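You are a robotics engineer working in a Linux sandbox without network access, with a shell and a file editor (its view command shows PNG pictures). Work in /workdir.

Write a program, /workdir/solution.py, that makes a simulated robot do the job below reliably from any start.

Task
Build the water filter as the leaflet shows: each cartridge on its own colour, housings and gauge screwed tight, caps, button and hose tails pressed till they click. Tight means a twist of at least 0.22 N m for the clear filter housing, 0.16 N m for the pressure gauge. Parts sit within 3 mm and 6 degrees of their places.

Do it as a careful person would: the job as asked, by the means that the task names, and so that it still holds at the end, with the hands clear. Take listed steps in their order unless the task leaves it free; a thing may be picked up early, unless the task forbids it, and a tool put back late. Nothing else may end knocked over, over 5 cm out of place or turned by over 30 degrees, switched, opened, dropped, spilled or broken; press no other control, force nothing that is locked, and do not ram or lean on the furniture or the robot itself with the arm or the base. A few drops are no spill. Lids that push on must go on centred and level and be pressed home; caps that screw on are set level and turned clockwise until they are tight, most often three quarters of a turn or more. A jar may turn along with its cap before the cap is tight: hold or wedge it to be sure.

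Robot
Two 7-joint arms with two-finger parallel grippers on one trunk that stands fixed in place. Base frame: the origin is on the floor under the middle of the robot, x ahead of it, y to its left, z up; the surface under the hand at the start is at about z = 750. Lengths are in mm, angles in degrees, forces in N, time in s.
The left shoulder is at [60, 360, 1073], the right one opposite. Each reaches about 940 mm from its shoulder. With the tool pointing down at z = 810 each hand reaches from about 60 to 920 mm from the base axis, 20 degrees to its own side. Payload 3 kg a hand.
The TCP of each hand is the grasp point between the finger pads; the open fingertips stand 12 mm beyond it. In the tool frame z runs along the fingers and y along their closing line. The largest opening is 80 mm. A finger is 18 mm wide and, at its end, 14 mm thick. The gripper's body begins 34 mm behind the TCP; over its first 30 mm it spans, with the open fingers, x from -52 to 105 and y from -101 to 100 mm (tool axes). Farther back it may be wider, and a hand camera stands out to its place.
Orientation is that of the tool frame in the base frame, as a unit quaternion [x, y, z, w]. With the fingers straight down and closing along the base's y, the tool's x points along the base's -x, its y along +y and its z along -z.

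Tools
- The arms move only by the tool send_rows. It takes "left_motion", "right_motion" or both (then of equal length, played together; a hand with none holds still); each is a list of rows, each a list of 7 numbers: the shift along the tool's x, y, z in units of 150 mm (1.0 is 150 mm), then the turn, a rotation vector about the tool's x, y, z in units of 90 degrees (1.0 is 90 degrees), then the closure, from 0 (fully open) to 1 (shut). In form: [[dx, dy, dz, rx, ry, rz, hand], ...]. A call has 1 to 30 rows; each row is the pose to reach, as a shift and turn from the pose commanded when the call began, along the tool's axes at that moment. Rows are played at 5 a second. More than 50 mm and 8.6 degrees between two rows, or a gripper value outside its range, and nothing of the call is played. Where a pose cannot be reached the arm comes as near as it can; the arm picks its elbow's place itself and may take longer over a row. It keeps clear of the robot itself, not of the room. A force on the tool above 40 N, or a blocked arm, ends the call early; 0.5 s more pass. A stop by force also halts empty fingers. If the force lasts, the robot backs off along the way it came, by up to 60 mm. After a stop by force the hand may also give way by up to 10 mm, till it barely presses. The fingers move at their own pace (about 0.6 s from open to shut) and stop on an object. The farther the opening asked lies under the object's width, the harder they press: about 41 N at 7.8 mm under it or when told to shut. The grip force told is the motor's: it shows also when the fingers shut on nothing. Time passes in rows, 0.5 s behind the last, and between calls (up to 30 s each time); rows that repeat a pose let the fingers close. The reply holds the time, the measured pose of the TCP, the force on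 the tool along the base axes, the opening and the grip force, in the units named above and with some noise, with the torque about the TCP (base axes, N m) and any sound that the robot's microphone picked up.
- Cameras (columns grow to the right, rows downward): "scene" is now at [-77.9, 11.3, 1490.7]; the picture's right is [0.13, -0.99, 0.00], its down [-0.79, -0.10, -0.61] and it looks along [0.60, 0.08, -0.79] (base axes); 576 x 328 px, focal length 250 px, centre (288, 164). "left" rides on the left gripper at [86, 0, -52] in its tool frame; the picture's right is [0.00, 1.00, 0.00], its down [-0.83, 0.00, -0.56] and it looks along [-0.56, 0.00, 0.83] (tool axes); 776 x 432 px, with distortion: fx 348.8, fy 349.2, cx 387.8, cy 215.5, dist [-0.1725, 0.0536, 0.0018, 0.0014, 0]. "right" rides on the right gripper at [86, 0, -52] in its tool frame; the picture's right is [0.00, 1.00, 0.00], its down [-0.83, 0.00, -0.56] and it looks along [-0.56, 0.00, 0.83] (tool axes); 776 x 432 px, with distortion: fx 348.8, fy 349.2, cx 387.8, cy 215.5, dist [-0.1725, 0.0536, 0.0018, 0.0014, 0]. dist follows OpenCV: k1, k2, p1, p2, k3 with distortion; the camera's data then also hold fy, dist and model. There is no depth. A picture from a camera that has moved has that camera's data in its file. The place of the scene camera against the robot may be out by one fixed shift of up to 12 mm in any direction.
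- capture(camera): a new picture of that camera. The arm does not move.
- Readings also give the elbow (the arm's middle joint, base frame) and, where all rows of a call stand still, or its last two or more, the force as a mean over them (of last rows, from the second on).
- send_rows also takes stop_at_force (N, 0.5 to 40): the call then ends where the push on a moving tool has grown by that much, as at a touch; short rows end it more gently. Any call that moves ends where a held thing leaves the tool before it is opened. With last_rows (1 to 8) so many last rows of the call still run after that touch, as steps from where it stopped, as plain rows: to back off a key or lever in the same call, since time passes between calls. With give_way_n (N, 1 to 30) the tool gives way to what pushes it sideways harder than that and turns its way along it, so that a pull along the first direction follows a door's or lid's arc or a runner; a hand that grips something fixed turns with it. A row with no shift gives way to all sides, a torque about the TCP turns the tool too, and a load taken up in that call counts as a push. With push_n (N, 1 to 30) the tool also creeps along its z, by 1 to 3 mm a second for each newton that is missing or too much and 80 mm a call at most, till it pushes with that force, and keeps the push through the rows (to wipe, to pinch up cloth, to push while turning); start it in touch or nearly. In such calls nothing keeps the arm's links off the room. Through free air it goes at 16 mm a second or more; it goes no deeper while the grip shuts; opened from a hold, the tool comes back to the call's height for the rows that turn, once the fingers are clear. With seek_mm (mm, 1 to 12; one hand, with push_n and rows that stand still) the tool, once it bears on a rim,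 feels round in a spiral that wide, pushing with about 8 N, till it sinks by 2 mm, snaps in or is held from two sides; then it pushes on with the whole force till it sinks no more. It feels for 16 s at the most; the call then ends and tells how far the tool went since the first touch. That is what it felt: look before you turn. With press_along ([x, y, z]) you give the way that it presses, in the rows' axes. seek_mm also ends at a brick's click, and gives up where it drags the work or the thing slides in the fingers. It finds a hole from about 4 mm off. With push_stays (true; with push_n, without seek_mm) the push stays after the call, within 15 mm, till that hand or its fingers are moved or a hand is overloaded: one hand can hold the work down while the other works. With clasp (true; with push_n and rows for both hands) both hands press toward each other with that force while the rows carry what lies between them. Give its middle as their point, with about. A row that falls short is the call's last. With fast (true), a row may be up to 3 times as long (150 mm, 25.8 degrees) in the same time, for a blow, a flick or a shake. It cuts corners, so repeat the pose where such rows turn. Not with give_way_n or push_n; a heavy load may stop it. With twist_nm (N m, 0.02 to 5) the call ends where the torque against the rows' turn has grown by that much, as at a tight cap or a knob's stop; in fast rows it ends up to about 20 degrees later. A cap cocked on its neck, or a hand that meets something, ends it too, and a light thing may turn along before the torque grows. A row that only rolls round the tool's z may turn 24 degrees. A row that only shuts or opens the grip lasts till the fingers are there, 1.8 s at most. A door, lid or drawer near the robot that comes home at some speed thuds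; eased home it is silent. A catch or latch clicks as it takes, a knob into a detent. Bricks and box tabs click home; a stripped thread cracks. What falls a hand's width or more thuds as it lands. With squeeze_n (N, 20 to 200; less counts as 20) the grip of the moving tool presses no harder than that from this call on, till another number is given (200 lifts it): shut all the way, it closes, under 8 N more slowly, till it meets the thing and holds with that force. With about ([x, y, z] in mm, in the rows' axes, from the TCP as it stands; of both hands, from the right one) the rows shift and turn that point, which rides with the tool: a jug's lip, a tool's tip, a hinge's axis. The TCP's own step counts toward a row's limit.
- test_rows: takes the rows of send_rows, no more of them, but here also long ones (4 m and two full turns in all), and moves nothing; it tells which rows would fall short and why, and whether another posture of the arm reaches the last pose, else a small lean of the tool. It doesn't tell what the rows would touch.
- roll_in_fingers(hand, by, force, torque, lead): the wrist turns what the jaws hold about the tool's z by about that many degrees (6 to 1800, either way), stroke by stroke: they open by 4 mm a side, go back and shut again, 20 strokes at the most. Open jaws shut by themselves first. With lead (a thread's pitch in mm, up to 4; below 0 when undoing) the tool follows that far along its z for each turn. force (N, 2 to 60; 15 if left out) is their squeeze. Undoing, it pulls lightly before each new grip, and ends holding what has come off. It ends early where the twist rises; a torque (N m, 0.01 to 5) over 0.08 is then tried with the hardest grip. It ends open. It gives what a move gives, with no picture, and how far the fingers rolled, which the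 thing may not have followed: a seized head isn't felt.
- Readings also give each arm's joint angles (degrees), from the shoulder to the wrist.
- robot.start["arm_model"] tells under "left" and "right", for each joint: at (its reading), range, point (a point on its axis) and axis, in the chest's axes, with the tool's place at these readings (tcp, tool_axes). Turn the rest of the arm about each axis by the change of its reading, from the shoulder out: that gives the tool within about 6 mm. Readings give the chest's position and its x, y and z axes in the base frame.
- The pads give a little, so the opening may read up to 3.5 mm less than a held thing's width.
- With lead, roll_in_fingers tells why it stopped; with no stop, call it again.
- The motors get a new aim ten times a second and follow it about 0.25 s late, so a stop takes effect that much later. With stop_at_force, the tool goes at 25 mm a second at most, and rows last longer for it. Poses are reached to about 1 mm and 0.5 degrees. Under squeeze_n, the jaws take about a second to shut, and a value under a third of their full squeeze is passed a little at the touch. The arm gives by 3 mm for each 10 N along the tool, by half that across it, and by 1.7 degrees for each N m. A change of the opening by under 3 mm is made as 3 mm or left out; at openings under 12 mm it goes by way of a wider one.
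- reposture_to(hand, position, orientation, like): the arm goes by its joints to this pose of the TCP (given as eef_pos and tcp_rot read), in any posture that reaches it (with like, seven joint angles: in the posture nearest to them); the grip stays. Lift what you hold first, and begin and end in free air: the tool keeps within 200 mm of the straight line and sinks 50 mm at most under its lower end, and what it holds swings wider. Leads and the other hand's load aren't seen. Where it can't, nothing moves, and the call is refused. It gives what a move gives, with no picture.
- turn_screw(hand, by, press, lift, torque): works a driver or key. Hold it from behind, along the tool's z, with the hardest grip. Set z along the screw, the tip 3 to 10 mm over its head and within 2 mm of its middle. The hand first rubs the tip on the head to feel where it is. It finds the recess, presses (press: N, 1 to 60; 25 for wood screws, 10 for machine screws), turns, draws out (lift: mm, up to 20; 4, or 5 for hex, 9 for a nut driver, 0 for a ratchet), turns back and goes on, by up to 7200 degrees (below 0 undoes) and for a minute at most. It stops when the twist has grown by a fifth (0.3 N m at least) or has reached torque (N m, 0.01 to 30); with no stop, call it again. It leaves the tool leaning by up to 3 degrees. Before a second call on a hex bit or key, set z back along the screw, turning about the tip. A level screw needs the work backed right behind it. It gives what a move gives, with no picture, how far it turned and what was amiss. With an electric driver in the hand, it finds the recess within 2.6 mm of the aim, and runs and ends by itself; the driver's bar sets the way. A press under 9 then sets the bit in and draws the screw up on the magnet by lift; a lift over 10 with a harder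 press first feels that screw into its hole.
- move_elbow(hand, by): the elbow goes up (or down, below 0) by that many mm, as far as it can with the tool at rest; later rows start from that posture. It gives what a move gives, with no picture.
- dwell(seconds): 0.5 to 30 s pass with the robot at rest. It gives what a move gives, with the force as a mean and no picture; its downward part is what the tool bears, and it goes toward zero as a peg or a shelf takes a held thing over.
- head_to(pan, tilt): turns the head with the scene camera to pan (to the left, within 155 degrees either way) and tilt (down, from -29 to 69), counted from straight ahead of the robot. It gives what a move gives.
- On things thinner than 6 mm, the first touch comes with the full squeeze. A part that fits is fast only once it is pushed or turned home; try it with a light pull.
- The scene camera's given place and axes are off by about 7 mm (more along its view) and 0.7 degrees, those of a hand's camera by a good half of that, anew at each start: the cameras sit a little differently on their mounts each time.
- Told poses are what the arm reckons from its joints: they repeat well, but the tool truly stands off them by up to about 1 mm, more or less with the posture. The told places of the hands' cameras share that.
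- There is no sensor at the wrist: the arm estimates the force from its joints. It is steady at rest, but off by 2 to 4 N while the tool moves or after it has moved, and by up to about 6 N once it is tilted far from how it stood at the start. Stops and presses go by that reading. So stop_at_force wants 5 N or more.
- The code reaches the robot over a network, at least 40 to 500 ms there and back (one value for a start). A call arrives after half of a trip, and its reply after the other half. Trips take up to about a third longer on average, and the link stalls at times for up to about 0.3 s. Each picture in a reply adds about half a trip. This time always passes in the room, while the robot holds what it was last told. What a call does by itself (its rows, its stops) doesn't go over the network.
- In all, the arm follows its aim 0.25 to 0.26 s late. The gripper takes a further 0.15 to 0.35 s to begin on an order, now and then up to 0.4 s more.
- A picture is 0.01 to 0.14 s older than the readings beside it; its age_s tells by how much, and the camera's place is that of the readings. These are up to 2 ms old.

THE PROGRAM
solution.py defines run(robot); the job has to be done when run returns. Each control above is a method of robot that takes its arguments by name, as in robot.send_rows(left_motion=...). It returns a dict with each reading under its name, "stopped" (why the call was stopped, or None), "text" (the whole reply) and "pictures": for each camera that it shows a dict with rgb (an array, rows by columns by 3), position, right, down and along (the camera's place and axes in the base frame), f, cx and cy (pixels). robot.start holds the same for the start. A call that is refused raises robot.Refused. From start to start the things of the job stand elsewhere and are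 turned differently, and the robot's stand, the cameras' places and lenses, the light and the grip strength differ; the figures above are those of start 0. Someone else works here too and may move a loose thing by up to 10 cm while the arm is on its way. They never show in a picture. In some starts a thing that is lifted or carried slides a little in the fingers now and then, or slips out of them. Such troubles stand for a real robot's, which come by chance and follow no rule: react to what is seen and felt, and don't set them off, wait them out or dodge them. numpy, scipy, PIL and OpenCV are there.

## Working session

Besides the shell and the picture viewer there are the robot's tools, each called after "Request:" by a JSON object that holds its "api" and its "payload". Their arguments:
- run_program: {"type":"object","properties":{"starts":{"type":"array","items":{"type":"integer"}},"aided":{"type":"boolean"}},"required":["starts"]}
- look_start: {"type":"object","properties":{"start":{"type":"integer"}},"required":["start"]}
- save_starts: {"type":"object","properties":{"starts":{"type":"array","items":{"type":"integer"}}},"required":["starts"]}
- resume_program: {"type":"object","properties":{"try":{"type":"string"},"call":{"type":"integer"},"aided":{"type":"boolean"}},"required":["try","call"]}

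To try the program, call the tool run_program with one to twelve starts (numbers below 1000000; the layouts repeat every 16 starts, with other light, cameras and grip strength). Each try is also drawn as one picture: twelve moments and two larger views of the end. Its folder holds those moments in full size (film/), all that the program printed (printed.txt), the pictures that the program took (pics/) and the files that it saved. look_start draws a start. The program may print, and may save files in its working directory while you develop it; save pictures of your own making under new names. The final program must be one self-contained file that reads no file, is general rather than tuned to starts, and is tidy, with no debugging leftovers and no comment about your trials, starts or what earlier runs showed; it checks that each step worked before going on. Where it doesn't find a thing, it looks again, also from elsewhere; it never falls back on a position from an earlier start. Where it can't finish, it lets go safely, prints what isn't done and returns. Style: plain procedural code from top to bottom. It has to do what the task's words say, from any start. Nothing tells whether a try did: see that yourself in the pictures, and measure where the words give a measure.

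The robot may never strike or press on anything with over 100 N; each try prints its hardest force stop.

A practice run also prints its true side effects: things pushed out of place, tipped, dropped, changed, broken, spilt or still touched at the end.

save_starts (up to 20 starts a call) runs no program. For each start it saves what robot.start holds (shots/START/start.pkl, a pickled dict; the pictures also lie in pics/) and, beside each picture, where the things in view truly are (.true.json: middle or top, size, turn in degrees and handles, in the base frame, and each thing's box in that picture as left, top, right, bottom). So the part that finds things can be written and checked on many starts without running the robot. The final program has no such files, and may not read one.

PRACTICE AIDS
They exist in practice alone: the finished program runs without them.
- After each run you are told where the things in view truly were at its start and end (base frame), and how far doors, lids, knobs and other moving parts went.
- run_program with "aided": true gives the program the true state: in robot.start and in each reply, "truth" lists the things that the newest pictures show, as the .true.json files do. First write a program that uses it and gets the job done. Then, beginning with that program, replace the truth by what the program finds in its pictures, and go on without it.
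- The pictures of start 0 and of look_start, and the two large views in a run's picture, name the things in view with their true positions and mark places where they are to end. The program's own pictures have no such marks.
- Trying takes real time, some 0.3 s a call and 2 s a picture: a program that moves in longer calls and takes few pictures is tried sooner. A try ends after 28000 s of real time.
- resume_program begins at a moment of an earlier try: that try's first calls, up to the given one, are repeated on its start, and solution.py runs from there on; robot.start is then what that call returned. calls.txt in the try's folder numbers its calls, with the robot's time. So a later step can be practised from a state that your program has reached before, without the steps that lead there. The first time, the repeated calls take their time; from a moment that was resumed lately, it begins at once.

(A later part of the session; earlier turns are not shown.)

Request:
{"api": "run_program", "payload": {"starts": [316,317,318,319,320,321,322,323,324,325,326,327]}}

```text
start 316: the program ran to its end; ended at 1600 s after 727 calls; force stops 0; side effects: none; picture: runs/034_start316/film.png
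truly, at the start (base frame, mm): blue filter base middle [537.0, 19.0, 790.0], turned -89.0 degrees; red sealing ring middle [410.0, -294.0, 772.0], turned -89.0 degrees; white sediment cartridge middle [512.0, 256.0, 810.0], turned -178.0 degrees; red sealing ring middle [502.0, -292.0, 772.0], turned -89.0 degrees; black carbon cartridge middle [632.0, 188.0, 810.0], turned -79.0 degrees; red sealing ring middle [594.0, -290.0, 772.0], turned -89.0 degrees; orange resin cartridge middle [499.0, 206.0, 810.0], turned 1.0 degrees; pressure gauge middle [332.0, -220.0, 764.0], turned -3.0 degrees; green end cap middle [367.0, -145.0, 764.0], turned -115.0 degrees; green end cap middle [404.0, -193.0, 764.0], turned 146.0 degrees; green end cap middle [605.0, -178.0, 764.0], turned -165.0 degrees; clear filter housing middle [414.0, 356.0, 784.0], turned -99.0 degrees; clear filter housing middle [367.0, 41.0, 784.0], turned -146.0 degrees; clear filter housing middle [617.0, 276.0, 784.0], turned -78.0 degrees; water filter leaflet middle [771.0, -43.0, 883.0], turned -89.0 degrees; filter parts board middle [497.0, 18.0, 761.0], turned -89.0 degrees
truly, at the end (base frame, mm): blue filter base middle [538.0, 18.0, 790.0], turned -89.0 degrees; red sealing ring middle [561.0, -67.0, 790.0], turned -73.0 degrees; white sediment cartridge middle [558.0, 104.0, 856.0], turned -179.0 degrees; red sealing ring middle [559.0, 19.0, 790.0], turned -92.0 degrees; black carbon cartridge middle [559.0, 18.0, 856.0], turned -78.0 degrees; red sealing ring middle [557.0, 104.0, 790.0], turned -47.0 degrees; orange resin cartridge middle [561.0, -67.0, 856.0], turned 1.0 degrees; brass hose tail middle [497.0, -90.0, 806.0], turned -92.0 degrees; yellow air vent button middle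 [496.0, -25.0, 796.0], turned -72.0 degrees; pressure gauge middle [495.0, 60.0, 802.0], turned -4.0 degrees; green end cap middle [561.0, -67.0, 909.0], turned -115.0 degrees; clear filter housing middle [560.0, -66.0, 868.0], turned 130.0 degrees; clear filter housing middle [559.0, 19.0, 868.0], turned -96.0 degrees; clear filter housing middle [558.0, 104.0, 868.0], turned 63.0 degrees; clothes peg jaw middle [550.0, -679.0, 860.0], turned to -0.0 degrees (shut 0.0, open 18.0); clothes peg middle [561.0, -679.0, 860.0], turned -89.0 degrees
truly, parts that move: clothes peg jaw turns from 0 (shut) to 18 (open) degrees: -0 at the start, -0 to -0 on the way, -0 at the end; clothes peg jaw turns from 0 (shut) to 18 (open) degrees: -0 at the start, -0 to -0 on the way, -0 at the end; clothes peg jaw turns from 0 (shut) to 18 (open) degrees: -0 at the start, -0 to -0 on the way, -0 at the end; clothes peg jaw turns from 0 (shut) to 18 (open) degrees: -0 at the start, -0 to -0 on the way, -0 at the end
Trying again because the tail has slipped.
The water filter is built.

start 317: the program ran to its end; ended at 1577 s after 644 calls; force stops 0; side effects: none; picture: runs/034_start317/film.png
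truly, at the start (base frame, mm): blue filter base middle [499.0, -47.0, 790.0], turned -73.0 degrees; red sealing ring middle [348.0, -350.0, 772.0], turned -90.0 degrees; white sediment cartridge middle [398.0, 217.0, 810.0], turned 180.0 degrees; red sealing ring middle [440.0, -350.0, 772.0], turned -90.0 degrees; black carbon cartridge middle [497.0, 395.0, 767.0], turned 179.0 degrees; red sealing ring middle [532.0, -350.0, 772.0], turned -90.0 degrees; orange resin cartridge middle [314.0, -109.0, 810.0], turned 37.0 degrees; brass hose tail middle [293.0, 214.0, 764.0], turned -174.0 degrees; brass hose tail middle [333.0, 22.0, 766.0], turned 57.0 degrees; yellow air vent button middle [358.0, -196.0, 766.0], turned -120.0 degrees; pressure gauge middle [412.0, -229.0, 772.0], turned -7.0 degrees; green end cap middle [487.0, -228.0, 764.0], turned 119.0 degrees; green end cap middle [280.0, -38.0, 757.0], turned -143.0 degrees; green end cap middle [610.0, -250.0, 757.0], turned 158.0 degrees; clear filter housing middle [310.0, 286.0, 784.0], turned 55.0 degrees; clear filter housing middle [347.0, 104.0, 784.0], turned 102.0 degrees
truly, at the end (base frame, mm): blue filter base middle [500.0, -47.0, 790.0], turned -73.0 degrees; red sealing ring middle [544.0, -122.0, 790.0], turned -93.0 degrees; white sediment cartridge middle [496.0, 40.0, 856.0], turned 180.0 degrees; red sealing ring middle [520.0, -41.0, 790.0], turned -76.0 degrees; black carbon cartridge middle [520.0, -41.0, 856.0], turned 41.0 degrees; red sealing ring middle [496.0, 40.0, 790.0], turned -89.0 degrees; orange resin cartridge middle [545.0, -123.0, 856.0], turned 37.0 degrees; brass hose tail middle [490.0, -163.0, 806.0], turned -140.0 degrees; yellow air vent button middle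 [471.0, -100.0, 796.0], turned -92.0 degrees; pressure gauge middle [447.0, -19.0, 802.0], turned -7.0 degrees; green end cap middle [545.0, -123.0, 909.0], turned -144.0 degrees; clear filter housing middle [496.0, 40.0, 868.0], turned -117.0 degrees; clear filter housing middle [520.0, -41.0, 868.0], turned -96.0 degrees; clear filter housing middle [545.0, -123.0, 868.0], turned 49.0 degrees; clothes peg jaw middle [500.0, -729.0, 860.0], turned to -0.0 degrees (shut 0.0, open 18.0); clothes peg middle [511.0, -729.0, 860.0], turned -89.0 degrees
truly, parts that move: clothes peg jaw turns from 0 (shut) to 18 (open) degrees: -0 at the start, -0 to -0 on the way, -0 at the end
The water filter is built.

start 318: the program ran to its end; ended at 1432 s after 637 calls; force stops 0; side effects: none; picture: runs/034_start318/film.png
truly, at the start (base frame, mm): blue filter base middle [480.0, 60.0, 790.0], turned -90.0 degrees; red sealing ring middle [348.0, -250.0, 772.0], turned -90.0 degrees; white sediment cartridge middle [440.0, 272.0, 810.0], turned -90.0 degrees; red sealing ring middle [440.0, -250.0, 772.0], turned -90.0 degrees; black carbon cartridge middle [607.0, 210.0, 803.0], turned 68.0 degrees; red sealing ring middle [532.0, -250.0, 772.0], turned -90.0 degrees; orange resin cartridge middle [383.0, 268.0, 810.0], turned 13.0 degrees; brass hose tail middle [451.0, 473.0, 758.0], turned -120.0 degrees; brass hose tail middle [308.0, 88.0, 766.0], turned 29.0 degrees; yellow air vent button middle [374.0, 47.0, 766.0], turned 90.0 degrees; pressure gauge middle [343.0, 205.0, 772.0], turned 28.0 degrees; green end cap middle [290.0, -108.0, 763.0], turned 105.0 degrees; green end cap middle [299.0, -166.0, 764.0], turned 44.0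 degrees; green end cap middle [563.0, -133.0, 764.0], turned 128.0 degrees; clear filter housing middle [308.0, 308.0, 785.0], turned -27.0 degrees; clear filter housing middle [465.0, 343.0, 785.0], turned -28.0 degrees
truly, at the end (base frame, mm): blue filter base middle [480.0, 58.0, 790.0], turned -90.0 degrees; red sealing ring middle [502.0, -27.0, 790.0], turned -91.0 degrees; white sediment cartridge middle [500.0, 143.0, 856.0], turned -90.0 degrees; red sealing ring middle [502.0, 57.0, 790.0], turned -72.0 degrees; black carbon cartridge middle [501.0, 58.0, 856.0], turned 74.0 degrees; orange resin cartridge middle [501.0, -27.0, 856.0], turned 14.0 degrees; brass hose tail middle [438.0, -50.0, 806.0], turned -154.0 degrees; brass hose tail middle [437.0, 166.0, 806.0], turned -106.0 degrees; yellow air vent button middle [438.0, 15.0, 796.0], turned 91.0 degrees; pressure gauge middle [437.0, 100.0, 802.0], turned 43.0 degrees; green end cap middle [501.0, -27.0, 909.0], turned 109.0 degrees; clear filter housing middle [502.0, -27.0, 868.0], turned -49.0 degrees; clear filter housing middle [501.0, 143.0, 868.0], turned 82.0 degrees; clear filter housing middle [501.0, 58.0, 868.0], turned 104.0 degrees; clothes peg jaw middle [500.0, -629.0, 860.0], turned to -0.0 degrees (shut 0.0, open 18.0); clothes peg middle [511.0, -629.0, 860.0], turned -89.0 degrees
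truly, parts that move: clothes peg jaw turns from 0 (shut) to 18 (open) degrees: -0 at the start, -0 to -0 on the way, -0 at the end
Trying again because the button is not where it was.
Trying again because the housing is not where it was.
The water filter is built.

start 319: the program ran to its end; ended at 1455 s after 652 calls; force stops 2, the hardest at 40 N; side effects: none; picture: runs/034_start319/film.png
truly, at the start (base frame, mm): blue filter base middle [528.0, -99.0, 790.0], turned -1.0 degrees; red sealing ring middle [392.0, -388.0, 772.0], turned -90.0 degrees; white sediment cartridge middle [349.0, 14.0, 810.0], turned 104.0 degrees; red sealing ring middle [484.0, -389.0, 772.0], turned -90.0 degrees; black carbon cartridge middle [553.0, 160.0, 810.0], turned 22.0 degrees; red sealing ring middle [576.0, -389.0, 772.0], turned -90.0 degrees; orange resin cartridge middle [527.0, 255.0, 810.0], turned -168.0 degrees; brass hose tail middle [425.0, 214.0, 766.0], turned -18.0 degrees; yellow air vent button middle [526.0, -269.0, 766.0], turned 68.0 degrees; pressure gauge middle [345.0, 191.0, 772.0], turned -115.0 degrees; green end cap middle [373.0, -222.0, 764.0], turned -168.0 degrees; green end cap middle [484.0, -245.0, 764.0], turned -171.0 degrees; green end cap middle [653.0, -385.0, 757.0], turned 56.0 degrees; clear filter housing middle [356.0, 266.0, 784.0], turned -60.0 degrees; clear filter housing middle [453.0, 275.0, 833.0], turned -179.0 degrees; clear filter housing middle [564.0, 319.0, 777.0], turned 175.0 degrees
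truly, at the end (base frame, mm): blue filter base middle [526.0, -98.0, 790.0], turned -1.0 degrees; red sealing ring middle [611.0, -79.0, 790.0], turned -94.0 degrees; white sediment cartridge middle [441.0, -76.0, 856.0], turned 103.0 degrees; red sealing ring middle [525.0, -78.0, 790.0], turned -59.0 degrees; black carbon cartridge middle [526.0, -78.0, 856.0], turned 21.0 degrees; red sealing ring middle [441.0, -77.0, 790.0], turned -87.0 degrees; orange resin cartridge middle [611.0, -79.0, 856.0], turned -168.0 degrees; brass hose tail middle [633.0, -143.0, 806.0], turned 119.0 degrees; brass hose tail middle [417.0, -140.0, 806.0], turned 91.0 degrees; yellow air vent button middle [568.0, -142.0, 796.0], turned 69.0 degrees; pressure gauge middle [483.0, -141.0, 802.0], turned -25.0 degrees; green end cap middle [611.0, -79.0, 909.0], turned -169.0 degrees; green end cap middle [526.0, -78.0, 909.0], turned -172.0 degrees; clear filter housing middle [526.0, -78.0, 868.0], turned -113.0 degrees; clear filter housing middle [441.0, -76.0, 868.0], turned 174.0 degrees; clear filter housing middle [611.0, -79.0, 868.0], turned 95.0 degrees
truly, parts that move: tumble dryer water tank slides from 0 (shut) to 200 (open) mm: 0 at the start, 0 to 0 on the way, 0 at the end
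Trying again because the ring has slipped.
The water filter is built.

start 320: the program ran to its end; ended at 1751 s after 731 calls; force stops 1, the hardest at 40 N; side effects: none; picture: runs/034_start320/film.png
truly, at the start (base frame, mm): blue filter base middle [564.0, 43.0, 790.0], turned 95.0 degrees; red sealing ring middle [398.0, -250.0, 772.0], turned -90.0 degrees; white sediment cartridge middle [423.0, 427.0, 810.0], turned 132.0 degrees; red sealing ring middle [490.0, -250.0, 772.0], turned -90.0 degrees; black carbon cartridge middle [601.0, 307.0, 810.0], turned -173.0 degrees; red sealing ring middle [582.0, -250.0, 772.0], turned -90.0 degrees; orange resin cartridge middle [418.0, 19.0, 810.0], turned 58.0 degrees; brass hose tail middle [434.0, -84.0, 766.0], turned -46.0 degrees; brass hose tail middle [333.0, -34.0, 761.0], turned -178.0 degrees; pressure gauge middle [337.0, -332.0, 766.0], turned 172.0 degrees; green end cap middle [493.0, -142.0, 764.0], turned -58.0 degrees; green end cap middle [367.0, -102.0, 764.0], turned 37.0 degrees; green end cap middle [663.0, -138.0, 757.0], turned 153.0 degrees; clear filter housing middle [354.0, 384.0, 784.0], turned -15.0 degrees; clear filter housing middle [374.0, 119.0, 784.0], turned -124.0 degrees; clear filter housing middle [571.0, 432.0, 784.0], turned -15.0 degrees
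truly, at the end (base frame, mm): blue filter base middle [564.0, 41.0, 790.0], turned 96.0 degrees; white sediment cartridge middle [552.0, -46.0, 856.0], turned 131.0 degrees; red sealing ring middle [542.0, 38.0, 790.0], turned -87.0 degrees; black carbon cartridge middle [543.0, 38.0, 856.0], turned -173.0 degrees; red sealing ring middle [551.0, -46.0, 790.0], turned -71.0 degrees; orange resin cartridge middle [535.0, 123.0, 856.0], turned 58.0 degrees; brass hose tail middle [595.0, 152.0, 806.0], turned 91.0 degrees; brass hose tail middle [618.0, -62.0, 806.0], turned -118.0 degrees; yellow air vent button middle [602.0, 87.0, 796.0], turned 103.0 degrees; pressure gauge middle [611.0, 3.0, 802.0], turned 134.0 degrees; green end cap middle [552.0, -46.0, 909.0], turned -60.0 degrees; green end cap middle [543.0, 38.0, 909.0], turned 28.0 degrees; green end cap middle [535.0, 123.0, 909.0], turned 153.0 degrees; clear filter housing middle [552.0, -46.0, 868.0], turned -140.0 degrees; clear filter housing middle [534.0, 123.0, 868.0], turned -35.0 degrees; clear filter housing middle [543.0, 38.0, 868.0], turned 83.0 degrees
truly, parts that move: clothes peg jaw turns from 0 (shut) to 18 (open) degrees: -0 at the start, -0 to -0 on the way, -0 at the end
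Trying again because the cap is not where it was.
The water filter is built.

start 321: the program ran to its end; ended at 1438 s after 621 calls; force stops 0; side effects: none; picture: runs/034_start321/film.png
truly, at the start (base frame, mm): blue filter base middle [698.0, 3.0, 789.0], turned 87.0 degrees; red sealing ring middle [486.0, -343.0, 772.0], turned -91.0 degrees; white sediment cartridge middle [571.0, 193.0, 810.0], turned -9.0 degrees; red sealing ring middle [578.0, -345.0, 772.0], turned -91.0 degrees; black carbon cartridge middle [701.0, 192.0, 810.0], turned 42.0 degrees; red sealing ring middle [670.0, -347.0, 772.0], turned -91.0 degrees; orange resin cartridge middle [449.0, 211.0, 810.0], turned 144.0 degrees; brass hose tail middle [580.0, 72.0, 766.0], turned 59.0 degrees; brass hose tail middle [503.0, 10.0, 766.0], turned 149.0 degrees; yellow air vent button middle [519.0, -194.0, 766.0], turned -16.0 degrees; pressure gauge middle [506.0, -74.0, 772.0], turned 164.0 degrees; green end cap middle [436.0, 78.0, 763.0], turned 64.0 degrees; green end cap middle [587.0, -209.0, 764.0], turned 21.0 degrees; green end cap middle [692.0, -191.0, 764.0], turned -113.0 degrees; clear filter housing middle [469.0, 345.0, 783.0], turned -10.0 degrees; clear filter housing middle [583.0, 326.0, 784.0], turned 104.0 degrees
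truly, at the end (base frame, mm): blue filter base middle [705.0, 1.0, 789.0], turned 87.0 degrees; red sealing ring middle [689.0, 87.0, 789.0], turned 21.0 degrees; white sediment cartridge middle [682.0, -82.0, 856.0], turned -8.0 degrees; red sealing ring middle [679.0, -82.0, 790.0], turned -88.0 degrees; black carbon cartridge middle [687.0, 3.0, 856.0], turned 42.0 degrees; red sealing ring middle [684.0, 3.0, 790.0], turned -88.0 degrees; orange resin cartridge middle [691.0, 87.0, 856.0], turned 144.0 degrees; brass hose tail middle [754.0, 107.0, 803.0], turned -30.0 degrees; brass hose tail middle [742.0, -109.0, 803.0], turned 117.0 degrees; yellow air vent button middle [750.0, 41.0, 794.0], turned -15.0 degrees; pressure gauge middle [746.0, -44.0, 800.0], turned -121.0 degrees; green end cap middle [693.0, 87.0, 908.0], turned 63.0 degrees; green end cap middle [684.0, -82.0, 908.0], turned 21.0 degrees; green end cap middle [688.0, 2.0, 908.0], turned -112.0 degrees; clear filter housing middle [691.0, 87.0, 868.0], turned -77.0 degrees; clear filter housing middle [682.0, -82.0, 868.0], turned 86.0 degrees
truly, parts that move: clothes peg jaw turns from 0 (shut) to 18 (open) degrees: -0 at the start, -0 to -0 on the way, -0 at the end
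The water filter is built.

start 322: the program ran to its end; ended at 1319 s after 614 calls; force stops 2, the hardest at 40 N; side effects: none; picture: runs/034_start322/film.png
truly, at the start (base frame, mm): blue filter base middle [525.0, 12.0, 790.0], turned -91.0 degrees; red sealing ring middle [390.0, -297.0, 772.0], turned -91.0 degrees; white sediment cartridge middle [540.0, 351.0, 810.0], turned -83.0 degrees; red sealing ring middle [482.0, -298.0, 772.0], turned -91.0 degrees; black carbon cartridge middle [653.0, 174.0, 803.0], turned 50.0 degrees; red sealing ring middle [574.0, -298.0, 772.0], turned -91.0 degrees; orange resin cartridge middle [540.0, 202.0, 810.0], turned 25.0 degrees; brass hose tail middle [359.0, 280.0, 766.0], turned 53.0 degrees; brass hose tail middle [417.0, -134.0, 766.0], turned 47.0 degrees; yellow air vent button middle [431.0, 170.0, 766.0], turned 169.0 degrees; pressure gauge middle [414.0, -57.0, 772.0], turned -146.0 degrees; green end cap middle [336.0, -21.0, 763.0], turned 94.0 degrees; green end cap middle [443.0, -177.0, 764.0], turned 54.0 degrees; green end cap middle [660.0, -206.0, 757.0], turned -16.0 degrees; clear filter housing middle [362.0, 72.0, 784.0], turned 55.0 degrees; clear filter housing middle [455.0, 357.0, 784.0], turned -17.0 degrees
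truly, at the end (base frame, mm): blue filter base middle [526.0, 10.0, 790.0], turned -91.0 degrees; red sealing ring middle [545.0, -76.0, 790.0], turned -87.0 degrees; white sediment cartridge middle [549.0, 94.0, 856.0], turned -82.0 degrees; red sealing ring middle [547.0, 9.0, 790.0], turned -89.0 degrees; black carbon cartridge middle [547.0, 9.0, 856.0], turned 49.0 degrees; red sealing ring middle [550.0, 93.0, 790.0], turned -44.0 degrees; orange resin cartridge middle [544.0, -75.0, 856.0], turned 25.0 degrees; brass hose tail middle [480.0, -97.0, 806.0], turned -119.0 degrees; brass hose tail middle [486.0, 119.0, 806.0], turned 90.0 degrees; yellow air vent button middle [482.0, -32.0, 796.0], turned 168.0 degrees; pressure gauge middle [484.0, 53.0, 802.0], turned -147.0 degrees; green end cap middle [544.0, -75.0, 909.0], turned -71.0 degrees; green end cap middle [547.0, 9.0, 909.0], turned 53.0 degrees; green end cap middle [549.0, 94.0, 909.0], turned -16.0 degrees; clear filter housing middle [549.0, 94.0, 868.0], turned -73.0 degrees; clear filter housing middle [547.0, 9.0, 868.0], turned 108.0 degrees
The water filter is built.

start 323: the program ran to its end; ended at 1558 s after 666 calls; force stops 1, the hardest at 40 N; side effects: none; picture: runs/034_start323/film.png
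truly, at the start (base frame, mm): blue filter base middle [528.0, 75.0, 790.0], turned -91.0 degrees; red sealing ring middle [405.0, -297.0, 772.0], turned -90.0 degrees; white sediment cartridge middle [532.0, 251.0, 810.0], turned -88.0 degrees; red sealing ring middle [497.0, -297.0, 772.0], turned -90.0 degrees; black carbon cartridge middle [639.0, 255.0, 810.0], turned -176.0 degrees; red sealing ring middle [589.0, -297.0, 772.0], turned -90.0 degrees; orange resin cartridge middle [413.0, 143.0, 810.0], turned -113.0 degrees; brass hose tail middle [386.0, 26.0, 766.0], turned 116.0 degrees; brass hose tail middle [433.0, 74.0, 766.0], turned 148.0 degrees; yellow air vent button middle [366.0, 201.0, 766.0], turned 100.0 degrees; pressure gauge middle [331.0, -106.0, 764.0], turned -96.0 degrees; green end cap middle [364.0, -193.0, 764.0], turned -124.0 degrees; green end cap middle [419.0, -60.0, 764.0], turned 6.0 degrees; green end cap middle [721.0, -227.0, 757.0], turned 158.0 degrees; clear filter housing middle [371.0, 318.0, 785.0], turned 33.0 degrees; clear filter housing middle [499.0, 378.0, 784.0], turned 82.0 degrees
truly, at the end (base frame, mm): blue filter base middle [530.0, 73.0, 790.0], turned -92.0 degrees; red sealing ring middle [548.0, -13.0, 790.0], turned -74.0 degrees; white sediment cartridge middle [554.0, 158.0, 856.0], turned -88.0 degrees; red sealing ring middle [551.0, 72.0, 790.0], turned -86.0 degrees; black carbon cartridge middle [551.0, 72.0, 856.0], turned -176.0 degrees; orange resin cartridge middle [549.0, -13.0, 856.0], turned -114.0 degrees; brass hose tail middle [490.0, 182.0, 806.0], turned -153.0 degrees; brass hose tail middle [484.0, -33.0, 806.0], turned -118.0 degrees; yellow air vent button middle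 [486.0, 32.0, 796.0], turned 100.0 degrees; pressure gauge middle [488.0, 117.0, 802.0], turned -52.0 degrees; green end cap middle [551.0, 72.0, 909.0], turned 6.0 degrees; clear filter housing middle [549.0, -12.0, 868.0], turned 85.0 degrees; clear filter housing middle [553.0, 158.0, 868.0], turned 64.0 degrees; clear filter housing middle [551.0, 73.0, 868.0], turned 85.0 degrees; clothes peg jaw middle [550.0, -679.0, 860.0], turned to -0.0 degrees (shut 0.0, open 18.0); clothes peg middle [561.0, -679.0, 860.0], turned -89.0 degrees
truly, parts that move: clothes peg jaw turns from 0 (shut) to 18 (open) degrees: -0 at the start, -0 to -0 on the way, -0 at the end
Trying again because the fingers did not get the ring.
Trying again because the fingers did not get the cap.
The water filter is built.

start 324: the program ran to its end; ended at 1525 s after 681 calls; force stops 1, the hardest at 40 N; side effects: none; picture: runs/034_start324/film.png
truly, at the start (base frame, mm): blue filter base middle [530.0, 110.0, 790.0], turned -90.0 degrees; red sealing ring middle [398.0, -200.0, 772.0], turned -90.0 degrees; white sediment cartridge middle [497.0, 548.0, 766.0], turned -5.0 degrees; red sealing ring middle [490.0, -200.0, 772.0], turned -90.0 degrees; black carbon cartridge middle [703.0, 412.0, 767.0], turned -84.0 degrees; red sealing ring middle [582.0, -200.0, 772.0], turned -90.0 degrees; orange resin cartridge middle [407.0, 9.0, 810.0], turned -169.0 degrees; brass hose tail middle [405.0, 115.0, 766.0], turned 29.0 degrees; brass hose tail middle [461.0, -53.0, 766.0], turned -86.0 degrees; yellow air vent button middle [335.0, 376.0, 758.0], turned 143.0 degrees; pressure gauge middle [351.0, 78.0, 772.0], turned -135.0 degrees;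 green end cap middle [413.0, -55.0, 764.0], turned -162.0 degrees; green end cap middle [332.0, -16.0, 757.0], turned 157.0 degrees; green end cap middle [668.0, -181.0, 757.0], turned -5.0 degrees; clear filter housing middle [327.0, 614.0, 777.0], turned -79.0 degrees; clear filter housing middle [325.0, 219.0, 781.0], turned -127.0 degrees
truly, at the end (base frame, mm): blue filter base middle [530.0, 109.0, 790.0], turned -91.0 degrees; red sealing ring middle [549.0, 25.0, 790.0], turned -87.0 degrees; white sediment cartridge middle [552.0, 195.0, 856.0], turned 180.0 degrees; red sealing ring middle [551.0, 110.0, 790.0], turned -92.0 degrees; black carbon cartridge middle [551.0, 109.0, 856.0], turned -128.0 degrees; orange resin cartridge middle [550.0, 24.0, 856.0], turned -169.0 degrees; brass hose tail middle [489.0, 218.0, 806.0], turned -91.0 degrees; brass hose tail middle [486.0, 2.0, 806.0], turned -119.0 degrees; yellow air vent button middle [487.0, 68.0, 796.0], turned 144.0 degrees; pressure gauge middle [488.0, 153.0, 802.0], turned -136.0 degrees; green end cap middle [552.0, 195.0, 909.0], turned 156.0 degrees; green end cap middle [550.0, 24.0, 909.0], turned -5.0 degrees; clear filter housing middle [550.0, 24.0, 868.0], turned -161.0 degrees; clear filter housing middle [551.0, 109.0, 868.0], turned -80.0 degrees; clear filter housing middle [552.0, 194.0, 868.0], turned -172.0 degrees; clothes peg jaw middle [550.0, -579.0, 860.0], turned to -0.0 degrees (shut 0.0, open 18.0)
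truly, parts that move: clothes peg jaw turns from 0 (shut) to 18 (open) degrees: -0 at the start, -0 to -0 on the way, -0 at the end
The water filter is built.

start 325: the program ran to its end; ended at 1629 s after 678 calls; force stops 0; side effects: none; picture: runs/034_start325/film.png
truly, at the start (base frame, mm): blue filter base middle [481.0, 51.0, 790.0], turned -78.0 degrees; red sealing ring middle [353.0, -289.0, 772.0], turned -90.0 degrees; white sediment cartridge middle [450.0, 255.0, 810.0], turned 104.0 degrees; red sealing ring middle [445.0, -290.0, 772.0], turned -90.0 degrees; black carbon cartridge middle [565.0, 258.0, 810.0], turned -7.0 degrees; red sealing ring middle [537.0, -291.0, 772.0], turned -90.0 degrees; orange resin cartridge middle [398.0, 268.0, 810.0], turned -13.0 degrees; brass hose tail middle [333.0, 117.0, 766.0], turned -98.0 degrees; pressure gauge middle [379.0, -152.0, 772.0], turned 86.0 degrees; green end cap middle [329.0, -134.0, 764.0], turned -172.0 degrees; green end cap middle [467.0, -149.0, 764.0], turned 166.0 degrees; green end cap middle [597.0, -200.0, 762.0], turned 164.0 degrees; clear filter housing middle [322.0, 340.0, 784.0], turned 12.0 degrees; clear filter housing middle [431.0, 402.0, 783.0], turned 39.0 degrees; clear filter housing middle [529.0, 380.0, 784.0], turned -22.0 degrees; filter parts board middle [447.0, 20.0, 761.0], turned -90.0 degrees
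truly, at the end (base frame, mm): blue filter base middle [481.0, 51.0, 790.0], turned -78.0 degrees; red sealing ring middle [518.0, -27.0, 790.0], turned -83.0 degrees; white sediment cartridge middle [484.0, 139.0, 856.0], turned 105.0 degrees; red sealing ring middle [500.0, 55.0, 790.0], turned -60.0 degrees; black carbon cartridge middle [501.0, 55.0, 856.0], turned -7.0 degrees; orange resin cartridge middle [518.0, -28.0, 856.0], turned -12.0 degrees; brass hose tail middle [460.0, -63.0, 806.0], turned 166.0 degrees; yellow air vent button middle [447.0, 1.0, 796.0], turned 112.0 degrees; pressure gauge middle [430.0, 84.0, 802.0], turned 86.0 degrees; green end cap middle [518.0, -28.0, 909.0], turned -45.0 degrees; clear filter housing middle [518.0, -28.0, 868.0], turned -72.0 degrees; clear filter housing middle [501.0, 55.0, 868.0], turned 108.0 degrees; clear filter housing middle [484.0, 138.0, 868.0], turned 108.0 degrees; clothes peg jaw middle [500.0, -679.0, 860.0], turned to -0.0 degrees (shut 0.0, open 18.0); clothes peg middle [511.0, -679.0, 860.0], turned -89.0 degrees; clothes peg jaw middle [538.0, -679.0, 860.0], turned to -0.0 degrees (shut 0.0, open 18.0)
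truly, parts that move: clothes peg jaw turns from 0 (shut) to 18 (open) degrees: -0 at the start, -0 to -0 on the way, -0 at the end; clothes peg jaw turns from 0 (shut) to 18 (open) degrees: -0 at the start, -0 to -0 on the way, -0 at the end; clothes peg jaw turns from 0 (shut) to 18 (open) degrees: -0 at the start, -0 to -0 on the way, -0 at the end
Trying again because the tail has slipped.
Trying again because the tail has slipped.
Trying again because the ring has slipped.
The water filter is built.

start 326: the program ran to its end; ended at 1498 s after 661 calls; force stops 0; side effects: none; picture: runs/034_start326/film.png
truly, at the start (base frame, mm): blue filter base middle [680.0, 60.0, 790.0], turned -90.0 degrees; red sealing ring middle [548.0, -250.0, 772.0], turned -90.0 degrees; white sediment cartridge middle [565.0, 217.0, 810.0], turned 163.0 degrees; red sealing ring middle [640.0, -250.0, 772.0], turned -90.0 degrees; black carbon cartridge middle [803.0, 290.0, 803.0], turned -12.0 degrees; red sealing ring middle [732.0, -250.0, 772.0], turned -90.0 degrees; orange resin cartridge middle [558.0, 305.0, 810.0], turned -145.0 degrees; brass hose tail middle [605.0, -141.0, 766.0], turned -17.0 degrees; brass hose tail middle [512.0, 203.0, 766.0], turned -18.0 degrees; yellow air vent button middle [485.0, -118.0, 762.0], turned 35.0 degrees; pressure gauge middle [532.0, 52.0, 772.0], turned 72.0 degrees; green end cap middle [552.0, -8.0, 764.0], turned -151.0 degrees; green end cap middle [572.0, -85.0, 764.0], turned 38.0 degrees; green end cap middle [716.0, -118.0, 764.0], turned -79.0 degrees; clear filter housing middle [641.0, 265.0, 833.0], turned -173.0 degrees; clear filter housing middle [536.0, 133.0, 785.0], turned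 -55.0 degrees
truly, at the end (base frame, mm): blue filter base middle [681.0, 60.0, 790.0], turned -90.0 degrees; red sealing ring middle [702.0, 145.0, 790.0], turned -107.0 degrees; white sediment cartridge middle [702.0, 144.0, 856.0], turned 163.0 degrees; red sealing ring middle [702.0, 60.0, 790.0], turned -76.0 degrees; black carbon cartridge middle [702.0, 60.0, 856.0], turned -16.0 degrees; red sealing ring middle [701.0, -25.0, 790.0], turned -93.0 degrees; orange resin cartridge middle [702.0, -25.0, 856.0], turned -151.0 degrees; brass hose tail middle [637.0, -48.0, 806.0], turned 88.0 degrees; yellow air vent button middle [638.0, 18.0, 796.0], turned -32.0 degrees; pressure gauge middle [638.0, 103.0, 802.0], turned -49.0 degrees; green end cap middle [702.0, 60.0, 909.0], turned 36.0 degrees; green end cap middle [702.0, -25.0, 909.0], turned -80.0 degrees; clear filter housing middle [702.0, 145.0, 868.0], turned 177.0 degrees; clear filter housing middle [702.0, 60.0, 868.0], turned -29.0 degrees; clear filter housing middle [701.0, -25.0, 868.0], turned -19.0 degrees
truly, parts that move: tumble dryer water tank slides from 0 (shut) to 200 (open) mm: 0 at the start, 0 to 0 on the way, 0 at the end
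Trying again because the tail has slipped.
The water filter is built.

start 327: the program ran to its end; ended at 1573 s after 665 calls; force stops 0; side effects: none; picture: runs/034_start327/film.png
truly, at the start (base frame, mm): blue filter base middle [530.0, 10.0, 790.0], turned -90.0 degrees; red sealing ring middle [398.0, -300.0, 772.0], turned -90.0 degrees; white sediment cartridge middle [541.0, 197.0, 810.0], turned 154.0 degrees; red sealing ring middle [490.0, -300.0, 772.0], turned -90.0 degrees; black carbon cartridge middle [613.0, 224.0, 810.0], turned -163.0 degrees; red sealing ring middle [582.0, -300.0, 772.0], turned -90.0 degrees; orange resin cartridge middle [503.0, 294.0, 810.0], turned -145.0 degrees; brass hose tail middle [360.0, 256.0, 766.0], turned -177.0 degrees; brass hose tail middle [418.0, 215.0, 766.0], turned -45.0 degrees; yellow air vent button middle [326.0, 83.0, 760.0], turned -84.0 degrees; pressure gauge middle [415.0, -9.0, 772.0], turned 50.0 degrees; green end cap middle [372.0, -96.0, 764.0], turned -49.0 degrees; green end cap middle [508.0, -154.0, 764.0], turned 71.0 degrees; green end cap middle [663.0, -236.0, 757.0], turned 101.0 degrees; clear filter housing middle [396.0, 393.0, 783.0], turned 36.0 degrees; clear filter housing middle [411.0, 79.0, 785.0], turned -152.0 degrees
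truly, at the end (base frame, mm): blue filter base middle [526.0, 13.0, 790.0], turned -94.0 degrees; red sealing ring middle [542.0, -72.0, 790.0], turned -95.0 degrees; white sediment cartridge middle [554.0, 96.0, 856.0], turned 150.0 degrees; red sealing ring middle [547.0, 11.0, 790.0], turned -92.0 degrees; black carbon cartridge middle [547.0, 12.0, 856.0], turned -167.0 degrees; orange resin cartridge middle [541.0, -73.0, 856.0], turned -148.0 degrees; brass hose tail middle [491.0, 124.0, 806.0], turned 86.0 degrees; brass hose tail middle [476.0, -92.0, 806.0], turned 87.0 degrees; yellow air vent button middle [480.0, -26.0, 796.0], turned -49.0 degrees; pressure gauge middle [486.0, 59.0, 802.0], turned 151.0 degrees; green end cap middle [541.0, -73.0, 909.0], turned 67.0 degrees; clear filter housing middle [547.0, 12.0, 868.0], turned 108.0 degrees; clear filter housing middle [553.0, 96.0, 868.0], turned -156.0 degrees; clear filter housing middle [541.0, -73.0, 868.0], turned 106.0 degrees; clothes peg jaw middle [550.0, -679.0, 860.0], turned to -0.0 degrees (shut 0.0, open 18.0); clothes peg middle [561.0, -679.0, 860.0], turned -89.0 degrees
truly, parts that move: clothes peg jaw turns from 0 (shut) to 18 (open) degrees: -0 at the start, -0 to -0 on the way, -0 at the end
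The water filter is built.
```

```bash
cd /workdir && cmp solution.py final_034.py && echo same && ls runs/034_start316 runs/034_start316/film | head -40 && tail -5 runs/034_start316/calls.txt | cut -c1-300 && cat runs/034_start3*/printed.txt | sort | uniq -c
```

```text
same
runs/034_start316:
calls.txt
film
film.png
pics
printed.txt
solution.py

runs/034_start316/film:
00_0s.png
01_38s.png
02_115s.png
03_177s.png
04_249s.png
05_353s.png
06_557s.png
07_769s.png
08_1002s.png
09_1171s.png
10_1368s.png
11_1600s.png
723 1592.2 s send_rows
724 1593.0 s send_rows
725 1595.0 s reposture_to
726 1598.5 s send_rows
727 1600.1 s reposture_to
     12 The water filter is built.
      1 Trying again because the button is not where it was.
      1 Trying again because the cap is not where it was.
      1 Trying again because the fingers did not get the cap.
      1 Trying again because the fingers did not get the ring.
      1 Trying again because the housing is not where it was.
      2 Trying again because the ring has slipped.
      4 Trying again because the tail has slipped.
```

View /workdir/runs/034_start321/film.png

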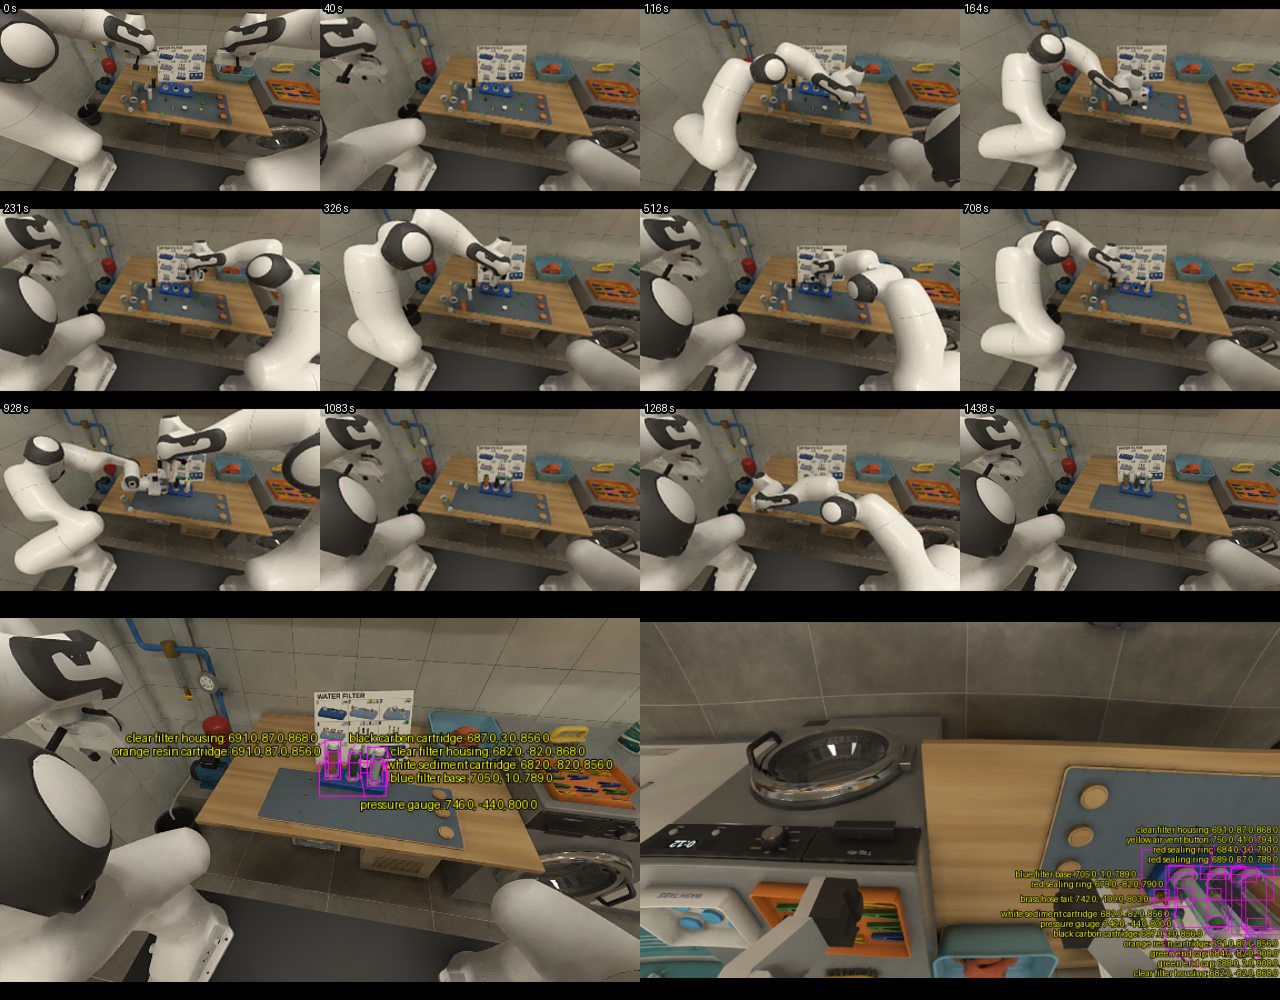

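```bash
cd /workdir && cat > t76.py <<'E'
import numpy as np
# base x,y,z,yaw ; parts kind:x,y,z  (true end positions of run 034)
D={316:((538,18,790,-89),"r561,-67,790 W558,104,856 r559,19,790 B559,18,856 r557,104,790 O561,-67,856 t497,-90,806 b496,-25,796 g495,60,802 c561,-67,909 h560,-66,868 h559,19,868 h558,104,868"),
317:((500,-47,790,-73),"r544,-122,790 W496,40,856 r520,-41,790 B520,-41,856 r496,40,790 O545,-123,856 t490,-163,806 b471,-100,796 g447,-19,802 c545,-123,909 h496,40,868 h520,-41,868 h545,-123,868"),
318:((480,58,790,-90),"r502,-27,790 W500,143,856 r502,57,790 B501,58,856 O501,-27,856 t438,-50,806 t437,166,806 b438,15,796 g437,100,802 c501,-27,909 h502,-27,868 h501,143,868 h501,58,868"),
319:((526,-98,790,-1),"r611,-79,790 W441,-76,856 r525,-78,790 B526,-78,856 r441,-77,790 O611,-79,856 t633,-143,806 t417,-140,806 b568,-142,796 g483,-141,802 c611,-79,909 c526,-78,909 h526,-78,868 h441,-76,868 h611,-79,868"),
320:((564,41,790,96),"W552,-46,856 r542,38,790 B543,38,856 r551,-46,790 O535,123,856 t595,152,806 t618,-62,806 b602,87,796 g611,3,802 c552,-46,909 c543,38,909 c535,123,909 h552,-46,868 h534,123,868 h543,38,868"),
321:((705,1,789,87),"r689,87,789 W682,-82,856 r679,-82,790 B687,3,856 r684,3,790 O691,87,856 t754,107,803 t742,-109,803 b750,41,794 g746,-44,800 c693,87,908 c684,-82,908 c688,2,908 h691,87,868 h682,-82,868"),
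322:((526,10,790,-91),"r545,-76,790 W549,94,856 r547,9,790 B547,9,856 r550,93,790 O544,-75,856 t480,-97,806 t486,119,806 b482,-32,796 g484,53,802 c544,-75,909 c547,9,909 c549,94,909 h549,94,868 h547,9,868"),
323:((530,73,790,-92),"r548,-13,790 W554,158,856 r551,72,790 B551,72,856 O549,-13,856 t490,182,806 t484,-33,806 b486,32,796 g488,117,802 c551,72,909 h549,-12,868 h553,158,868 h551,73,868"),
324:((530,109,790,-91),"r549,25,790 W552,195,856 r551,110,790 B551,109,856 O550,24,856 t489,218,806 t486,2,806 b487,68,796 g488,153,802 c552,195,909 c550,24,909 h550,24,868 h551,109,868 h552,194,868"),
325:((481,51,790,-78),"r518,-27,790 W484,139,856 r500,55,790 B501,55,856 O518,-28,856 t460,-63,806 b447,1,796 g430,84,802 c518,-28,909 h518,-28,868 h501,55,868 h484,138,868"),
326:((681,60,790,-90),"r702,145,790 W702,144,856 r702,60,790 B702,60,856 r701,-25,790 O702,-25,856 t637,-48,806 b638,18,796 g638,103,802 c702,60,909 c702,-25,909 h702,145,868 h702,60,868 h701,-25,868"),
327:((526,13,790,-94),"r542,-72,790 W554,96,856 r547,11,790 B547,12,856 O541,-73,856 t491,124,806 t476,-92,806 b480,-26,796 g486,59,802 c541,-73,909 h547,12,868 h553,96,868 h541,-73,868")}
bo=[(-85,21),(0,21),(85,21)]
N={'W':([bo[0]],66),'B':([bo[1]],66),'O':([bo[2]],66),'r':(bo,0),'c':(bo,119),'h':(bo,78),'t':([(-107.5,-43),(107.5,-43)],16),'g':([(-42.5,-43)],12),'b':([(42.5,-43)],6)}
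for s,(b,txt) in D.items():
    a=np.radians(b[3]);R=np.array([[np.cos(a),-np.sin(a),0],[np.sin(a),np.cos(a),0],[0,0,1]])
    P=[];Q=[]
    for w in txt.split():
        p=np.array(w[1:].split(','),float);l=(p-b[:3])@R
        q=min((np.r_[xy,N[w[0]][1]] for xy in N[w[0]][0]),key=lambda q:np.linalg.norm(q-l));P.append(l);Q.append(q)
    P,Q=np.array(P),np.array(Q)
    from scipy.spatial.transform import Rotation as Ro
    r=Ro.align_vectors(P,Q)[0]; e=np.linalg.norm(P-r.apply(Q),axis=1)
    print(s,len(P),'of 16 listed; worst',e.max().round(1),'mm',txt.split()[e.argmax()][0],'base turn/tilt left over',r.as_rotvec(degrees=True).round(1))
E
python3 t76.py; ls runs/034_start316/pics | tail -4; ls runs/034_start316/pics | wc -l; cat mont.py
python3 mont.py v/a.png 3 0.68 1 $(for s in $(seq 316 327); do ls runs/034_start$s/pics/*.png | grep -v scene | tail -1; done)
```

```text
316 13 of 16 listed; worst 0.9 mm h base turn/tilt left over [-0.1 -0.   0. ]
317 13 of 16 listed; worst 0.7 mm t base turn/tilt left over [-0.1  0.1 -0.3]
318 13 of 16 listed; worst 1.5 mm r base turn/tilt left over [0.  0.  0.3]
319 15 of 16 listed; worst 1.6 mm r base turn/tilt left over [ 0.4 -0.1  0.2]
320 15 of 16 listed; worst 1.4 mm r base turn/tilt left over [ 0.  -0.2 -0.1]
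321 15 of 16 listed; worst 1.2 mm c base turn/tilt left over [ 2.   0.2 -0.2]
322 15 of 16 listed; worst 1.5 mm r base turn/tilt left over [ 0.1  0.  -0.6]
323 13 of 16 listed; worst 0.8 mm W base turn/tilt left over [-0.1 -0.1  0.4]
324 14 of 16 listed; worst 1.5 mm r base turn/tilt left over [-0.  -0.2  0.2]
325 12 of 16 listed; worst 1.6 mm r base turn/tilt left over [ 0.3 -0.  -0.5]
326 14 of 16 listed; worst 1.0 mm W base turn/tilt left over [ 0.   0.  -0.2]
327 13 of 16 listed; worst 1.6 mm r base turn/tilt left over [-0.1 -0.1 -0. ]
725_right.json
725_right.png
777_right.json
777_right.png
290
import sys,cv2,numpy as np
# mont.py out cols scale rot files...
out,cols,sc,rot=sys.argv[1],int(sys.argv[2]),float(sys.argv[3]),int(sys.argv[4])
ims=[]
for f in sys.argv[5:]:
    im=cv2.imread(f)
    if rot: im=im[::-1,::-1].copy()
    im=cv2.resize(im,None,fx=sc,fy=sc,interpolation=cv2.INTER_CUBIC if sc>1 else cv2.INTER_AREA)
    cv2.putText(im,f.split('/')[-1],(5,15),0,.5,(0,255,255),1)
    ims.append(im)
H=max(i.shape[0] for i in ims);W=max(i.shape[1] for i in ims)
ims=[cv2.copyMakeBorder(i,0,H-i.shape[0],0,W-i.shape[1],0) for i in ims]
while len(ims)%cols: ims.append(np.zeros_like(ims[0]))
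cv2.imwrite(out,np.vstack([np.hstack(ims[i:i+cols]) for i in range(0,len(ims),cols)]))
```

View /workdir/v/a.png

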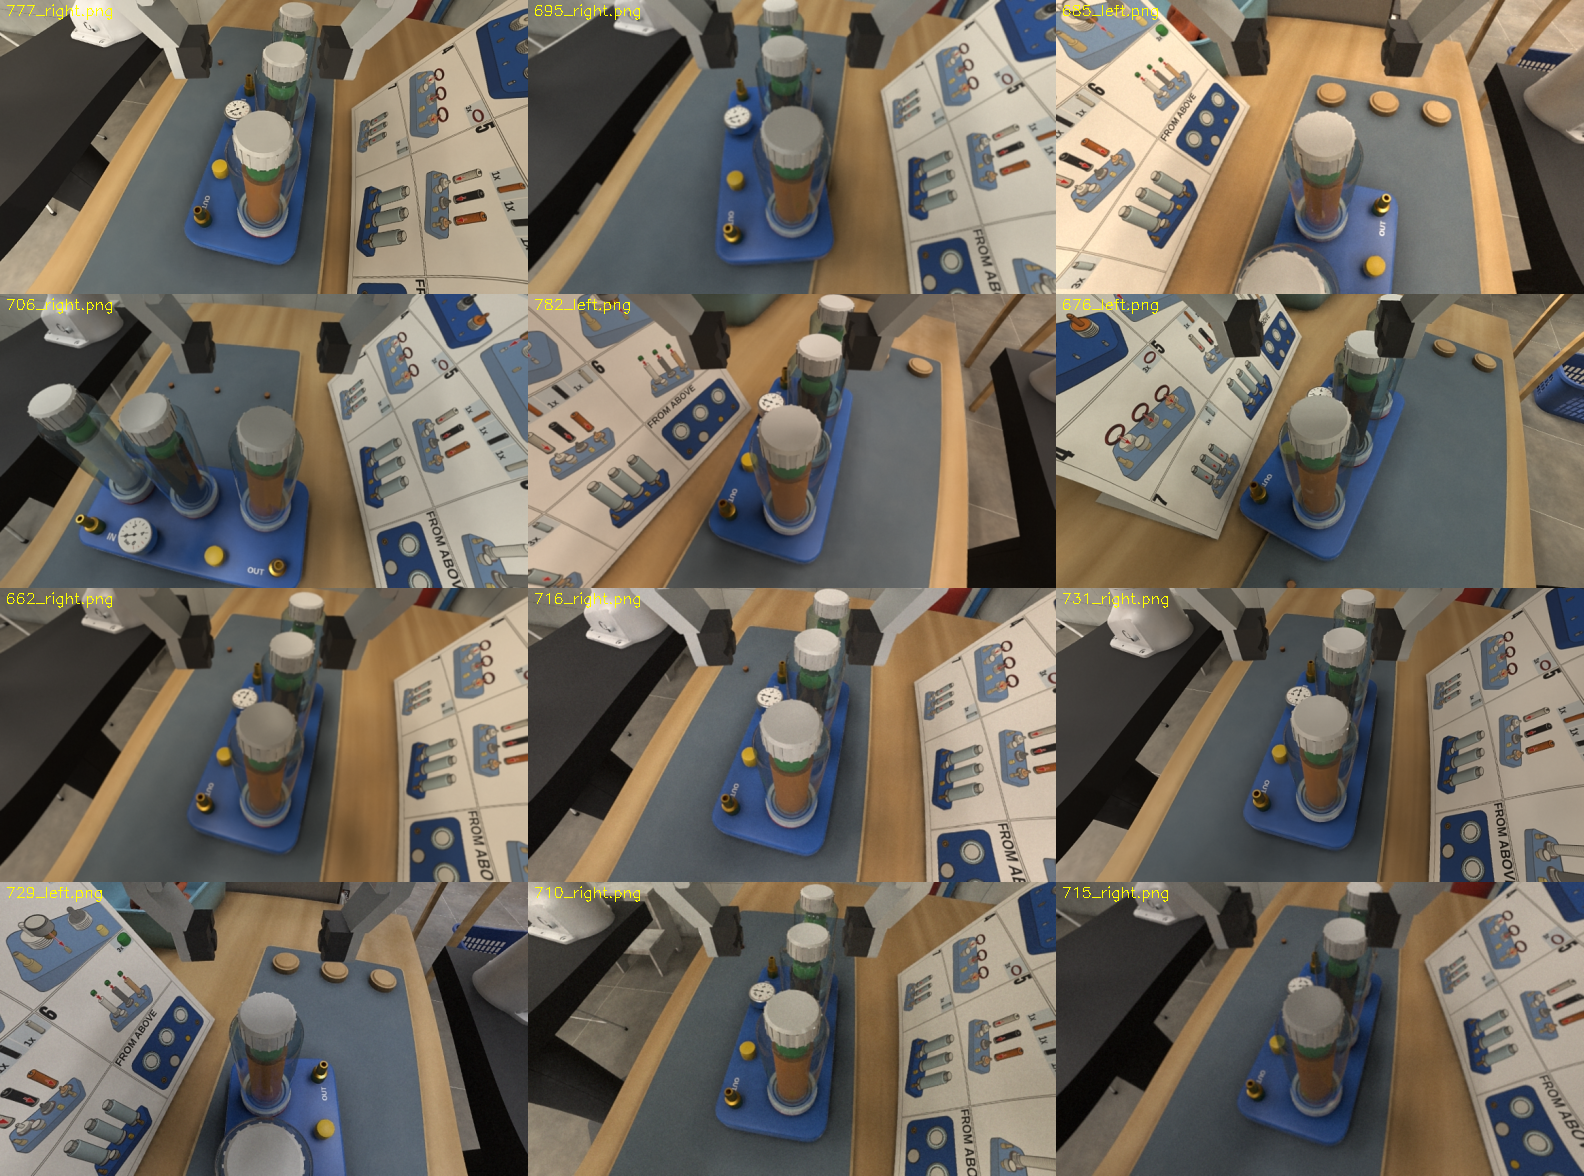

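```bash
cd /workdir && cat > t77.py <<'E'
import sys,glob,cv2,numpy as np,os
# per run: the picture that best shows three rings and three caps on the base
for d in sys.argv[1:]:
    best=[]
    fs=sorted(f for f in glob.glob(d+'/pics/*.png') if 'scene' not in f)
    for f in fs[len(fs)*2//3:]:
        h=cv2.cvtColor(cv2.imread(f),cv2.COLOR_BGR2HSV).astype(int)
        blue=((h[...,0]>103)&(h[...,0]<125)&(h[...,1]>130)).astype(np.uint8)
        n,l,st,_=cv2.connectedComponentsWithStats(blue)
        if n<2: continue
        k=1+st[1:,4].argmax(); hull=cv2.fillConvexPoly(np.zeros_like(blue),cv2.convexHull(cv2.findNonZero((l==k).astype(np.uint8))),1)
        red=(((h[...,0]<5)|(h[...,0]>172))&(h[...,1]>130)&(hull>0)).astype(np.uint8)
        green=((h[...,0]>45)&(h[...,0]<85)&(h[...,1]>110)&(h[...,2]>40)).astype(np.uint8)
        cnt=lambda m:int((cv2.connectedComponentsWithStats(cv2.dilate(m,np.ones((7,7))))[2][1:,4]>330).sum())
        best.append((min(cnt(red),3)+min(cnt(green),3)+(st[k,4]>5000)*2,f))
    print(max(best)[1])
E
python3 t77.py runs/034_start3?? > v/l.txt; cat v/l.txt; python3 mont.py v/a.png 3 0.8 1 $(cat v/l.txt)
```

```text
runs/034_start316/pics/534_left.png
runs/034_start317/pics/476_left.png
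runs/034_start318/pics/446_right.png
runs/034_start319/pics/437_right.png
runs/034_start320/pics/567_left.png
runs/034_start321/pics/428_left.png
runs/034_start322/pics/406_right.png
runs/034_start323/pics/487_right.png
runs/034_start324/pics/502_right.png
runs/034_start325/pics/448_left.png
runs/034_start326/pics/486_left.png
runs/034_start327/pics/465_right.png
```

View /workdir/v/a.png

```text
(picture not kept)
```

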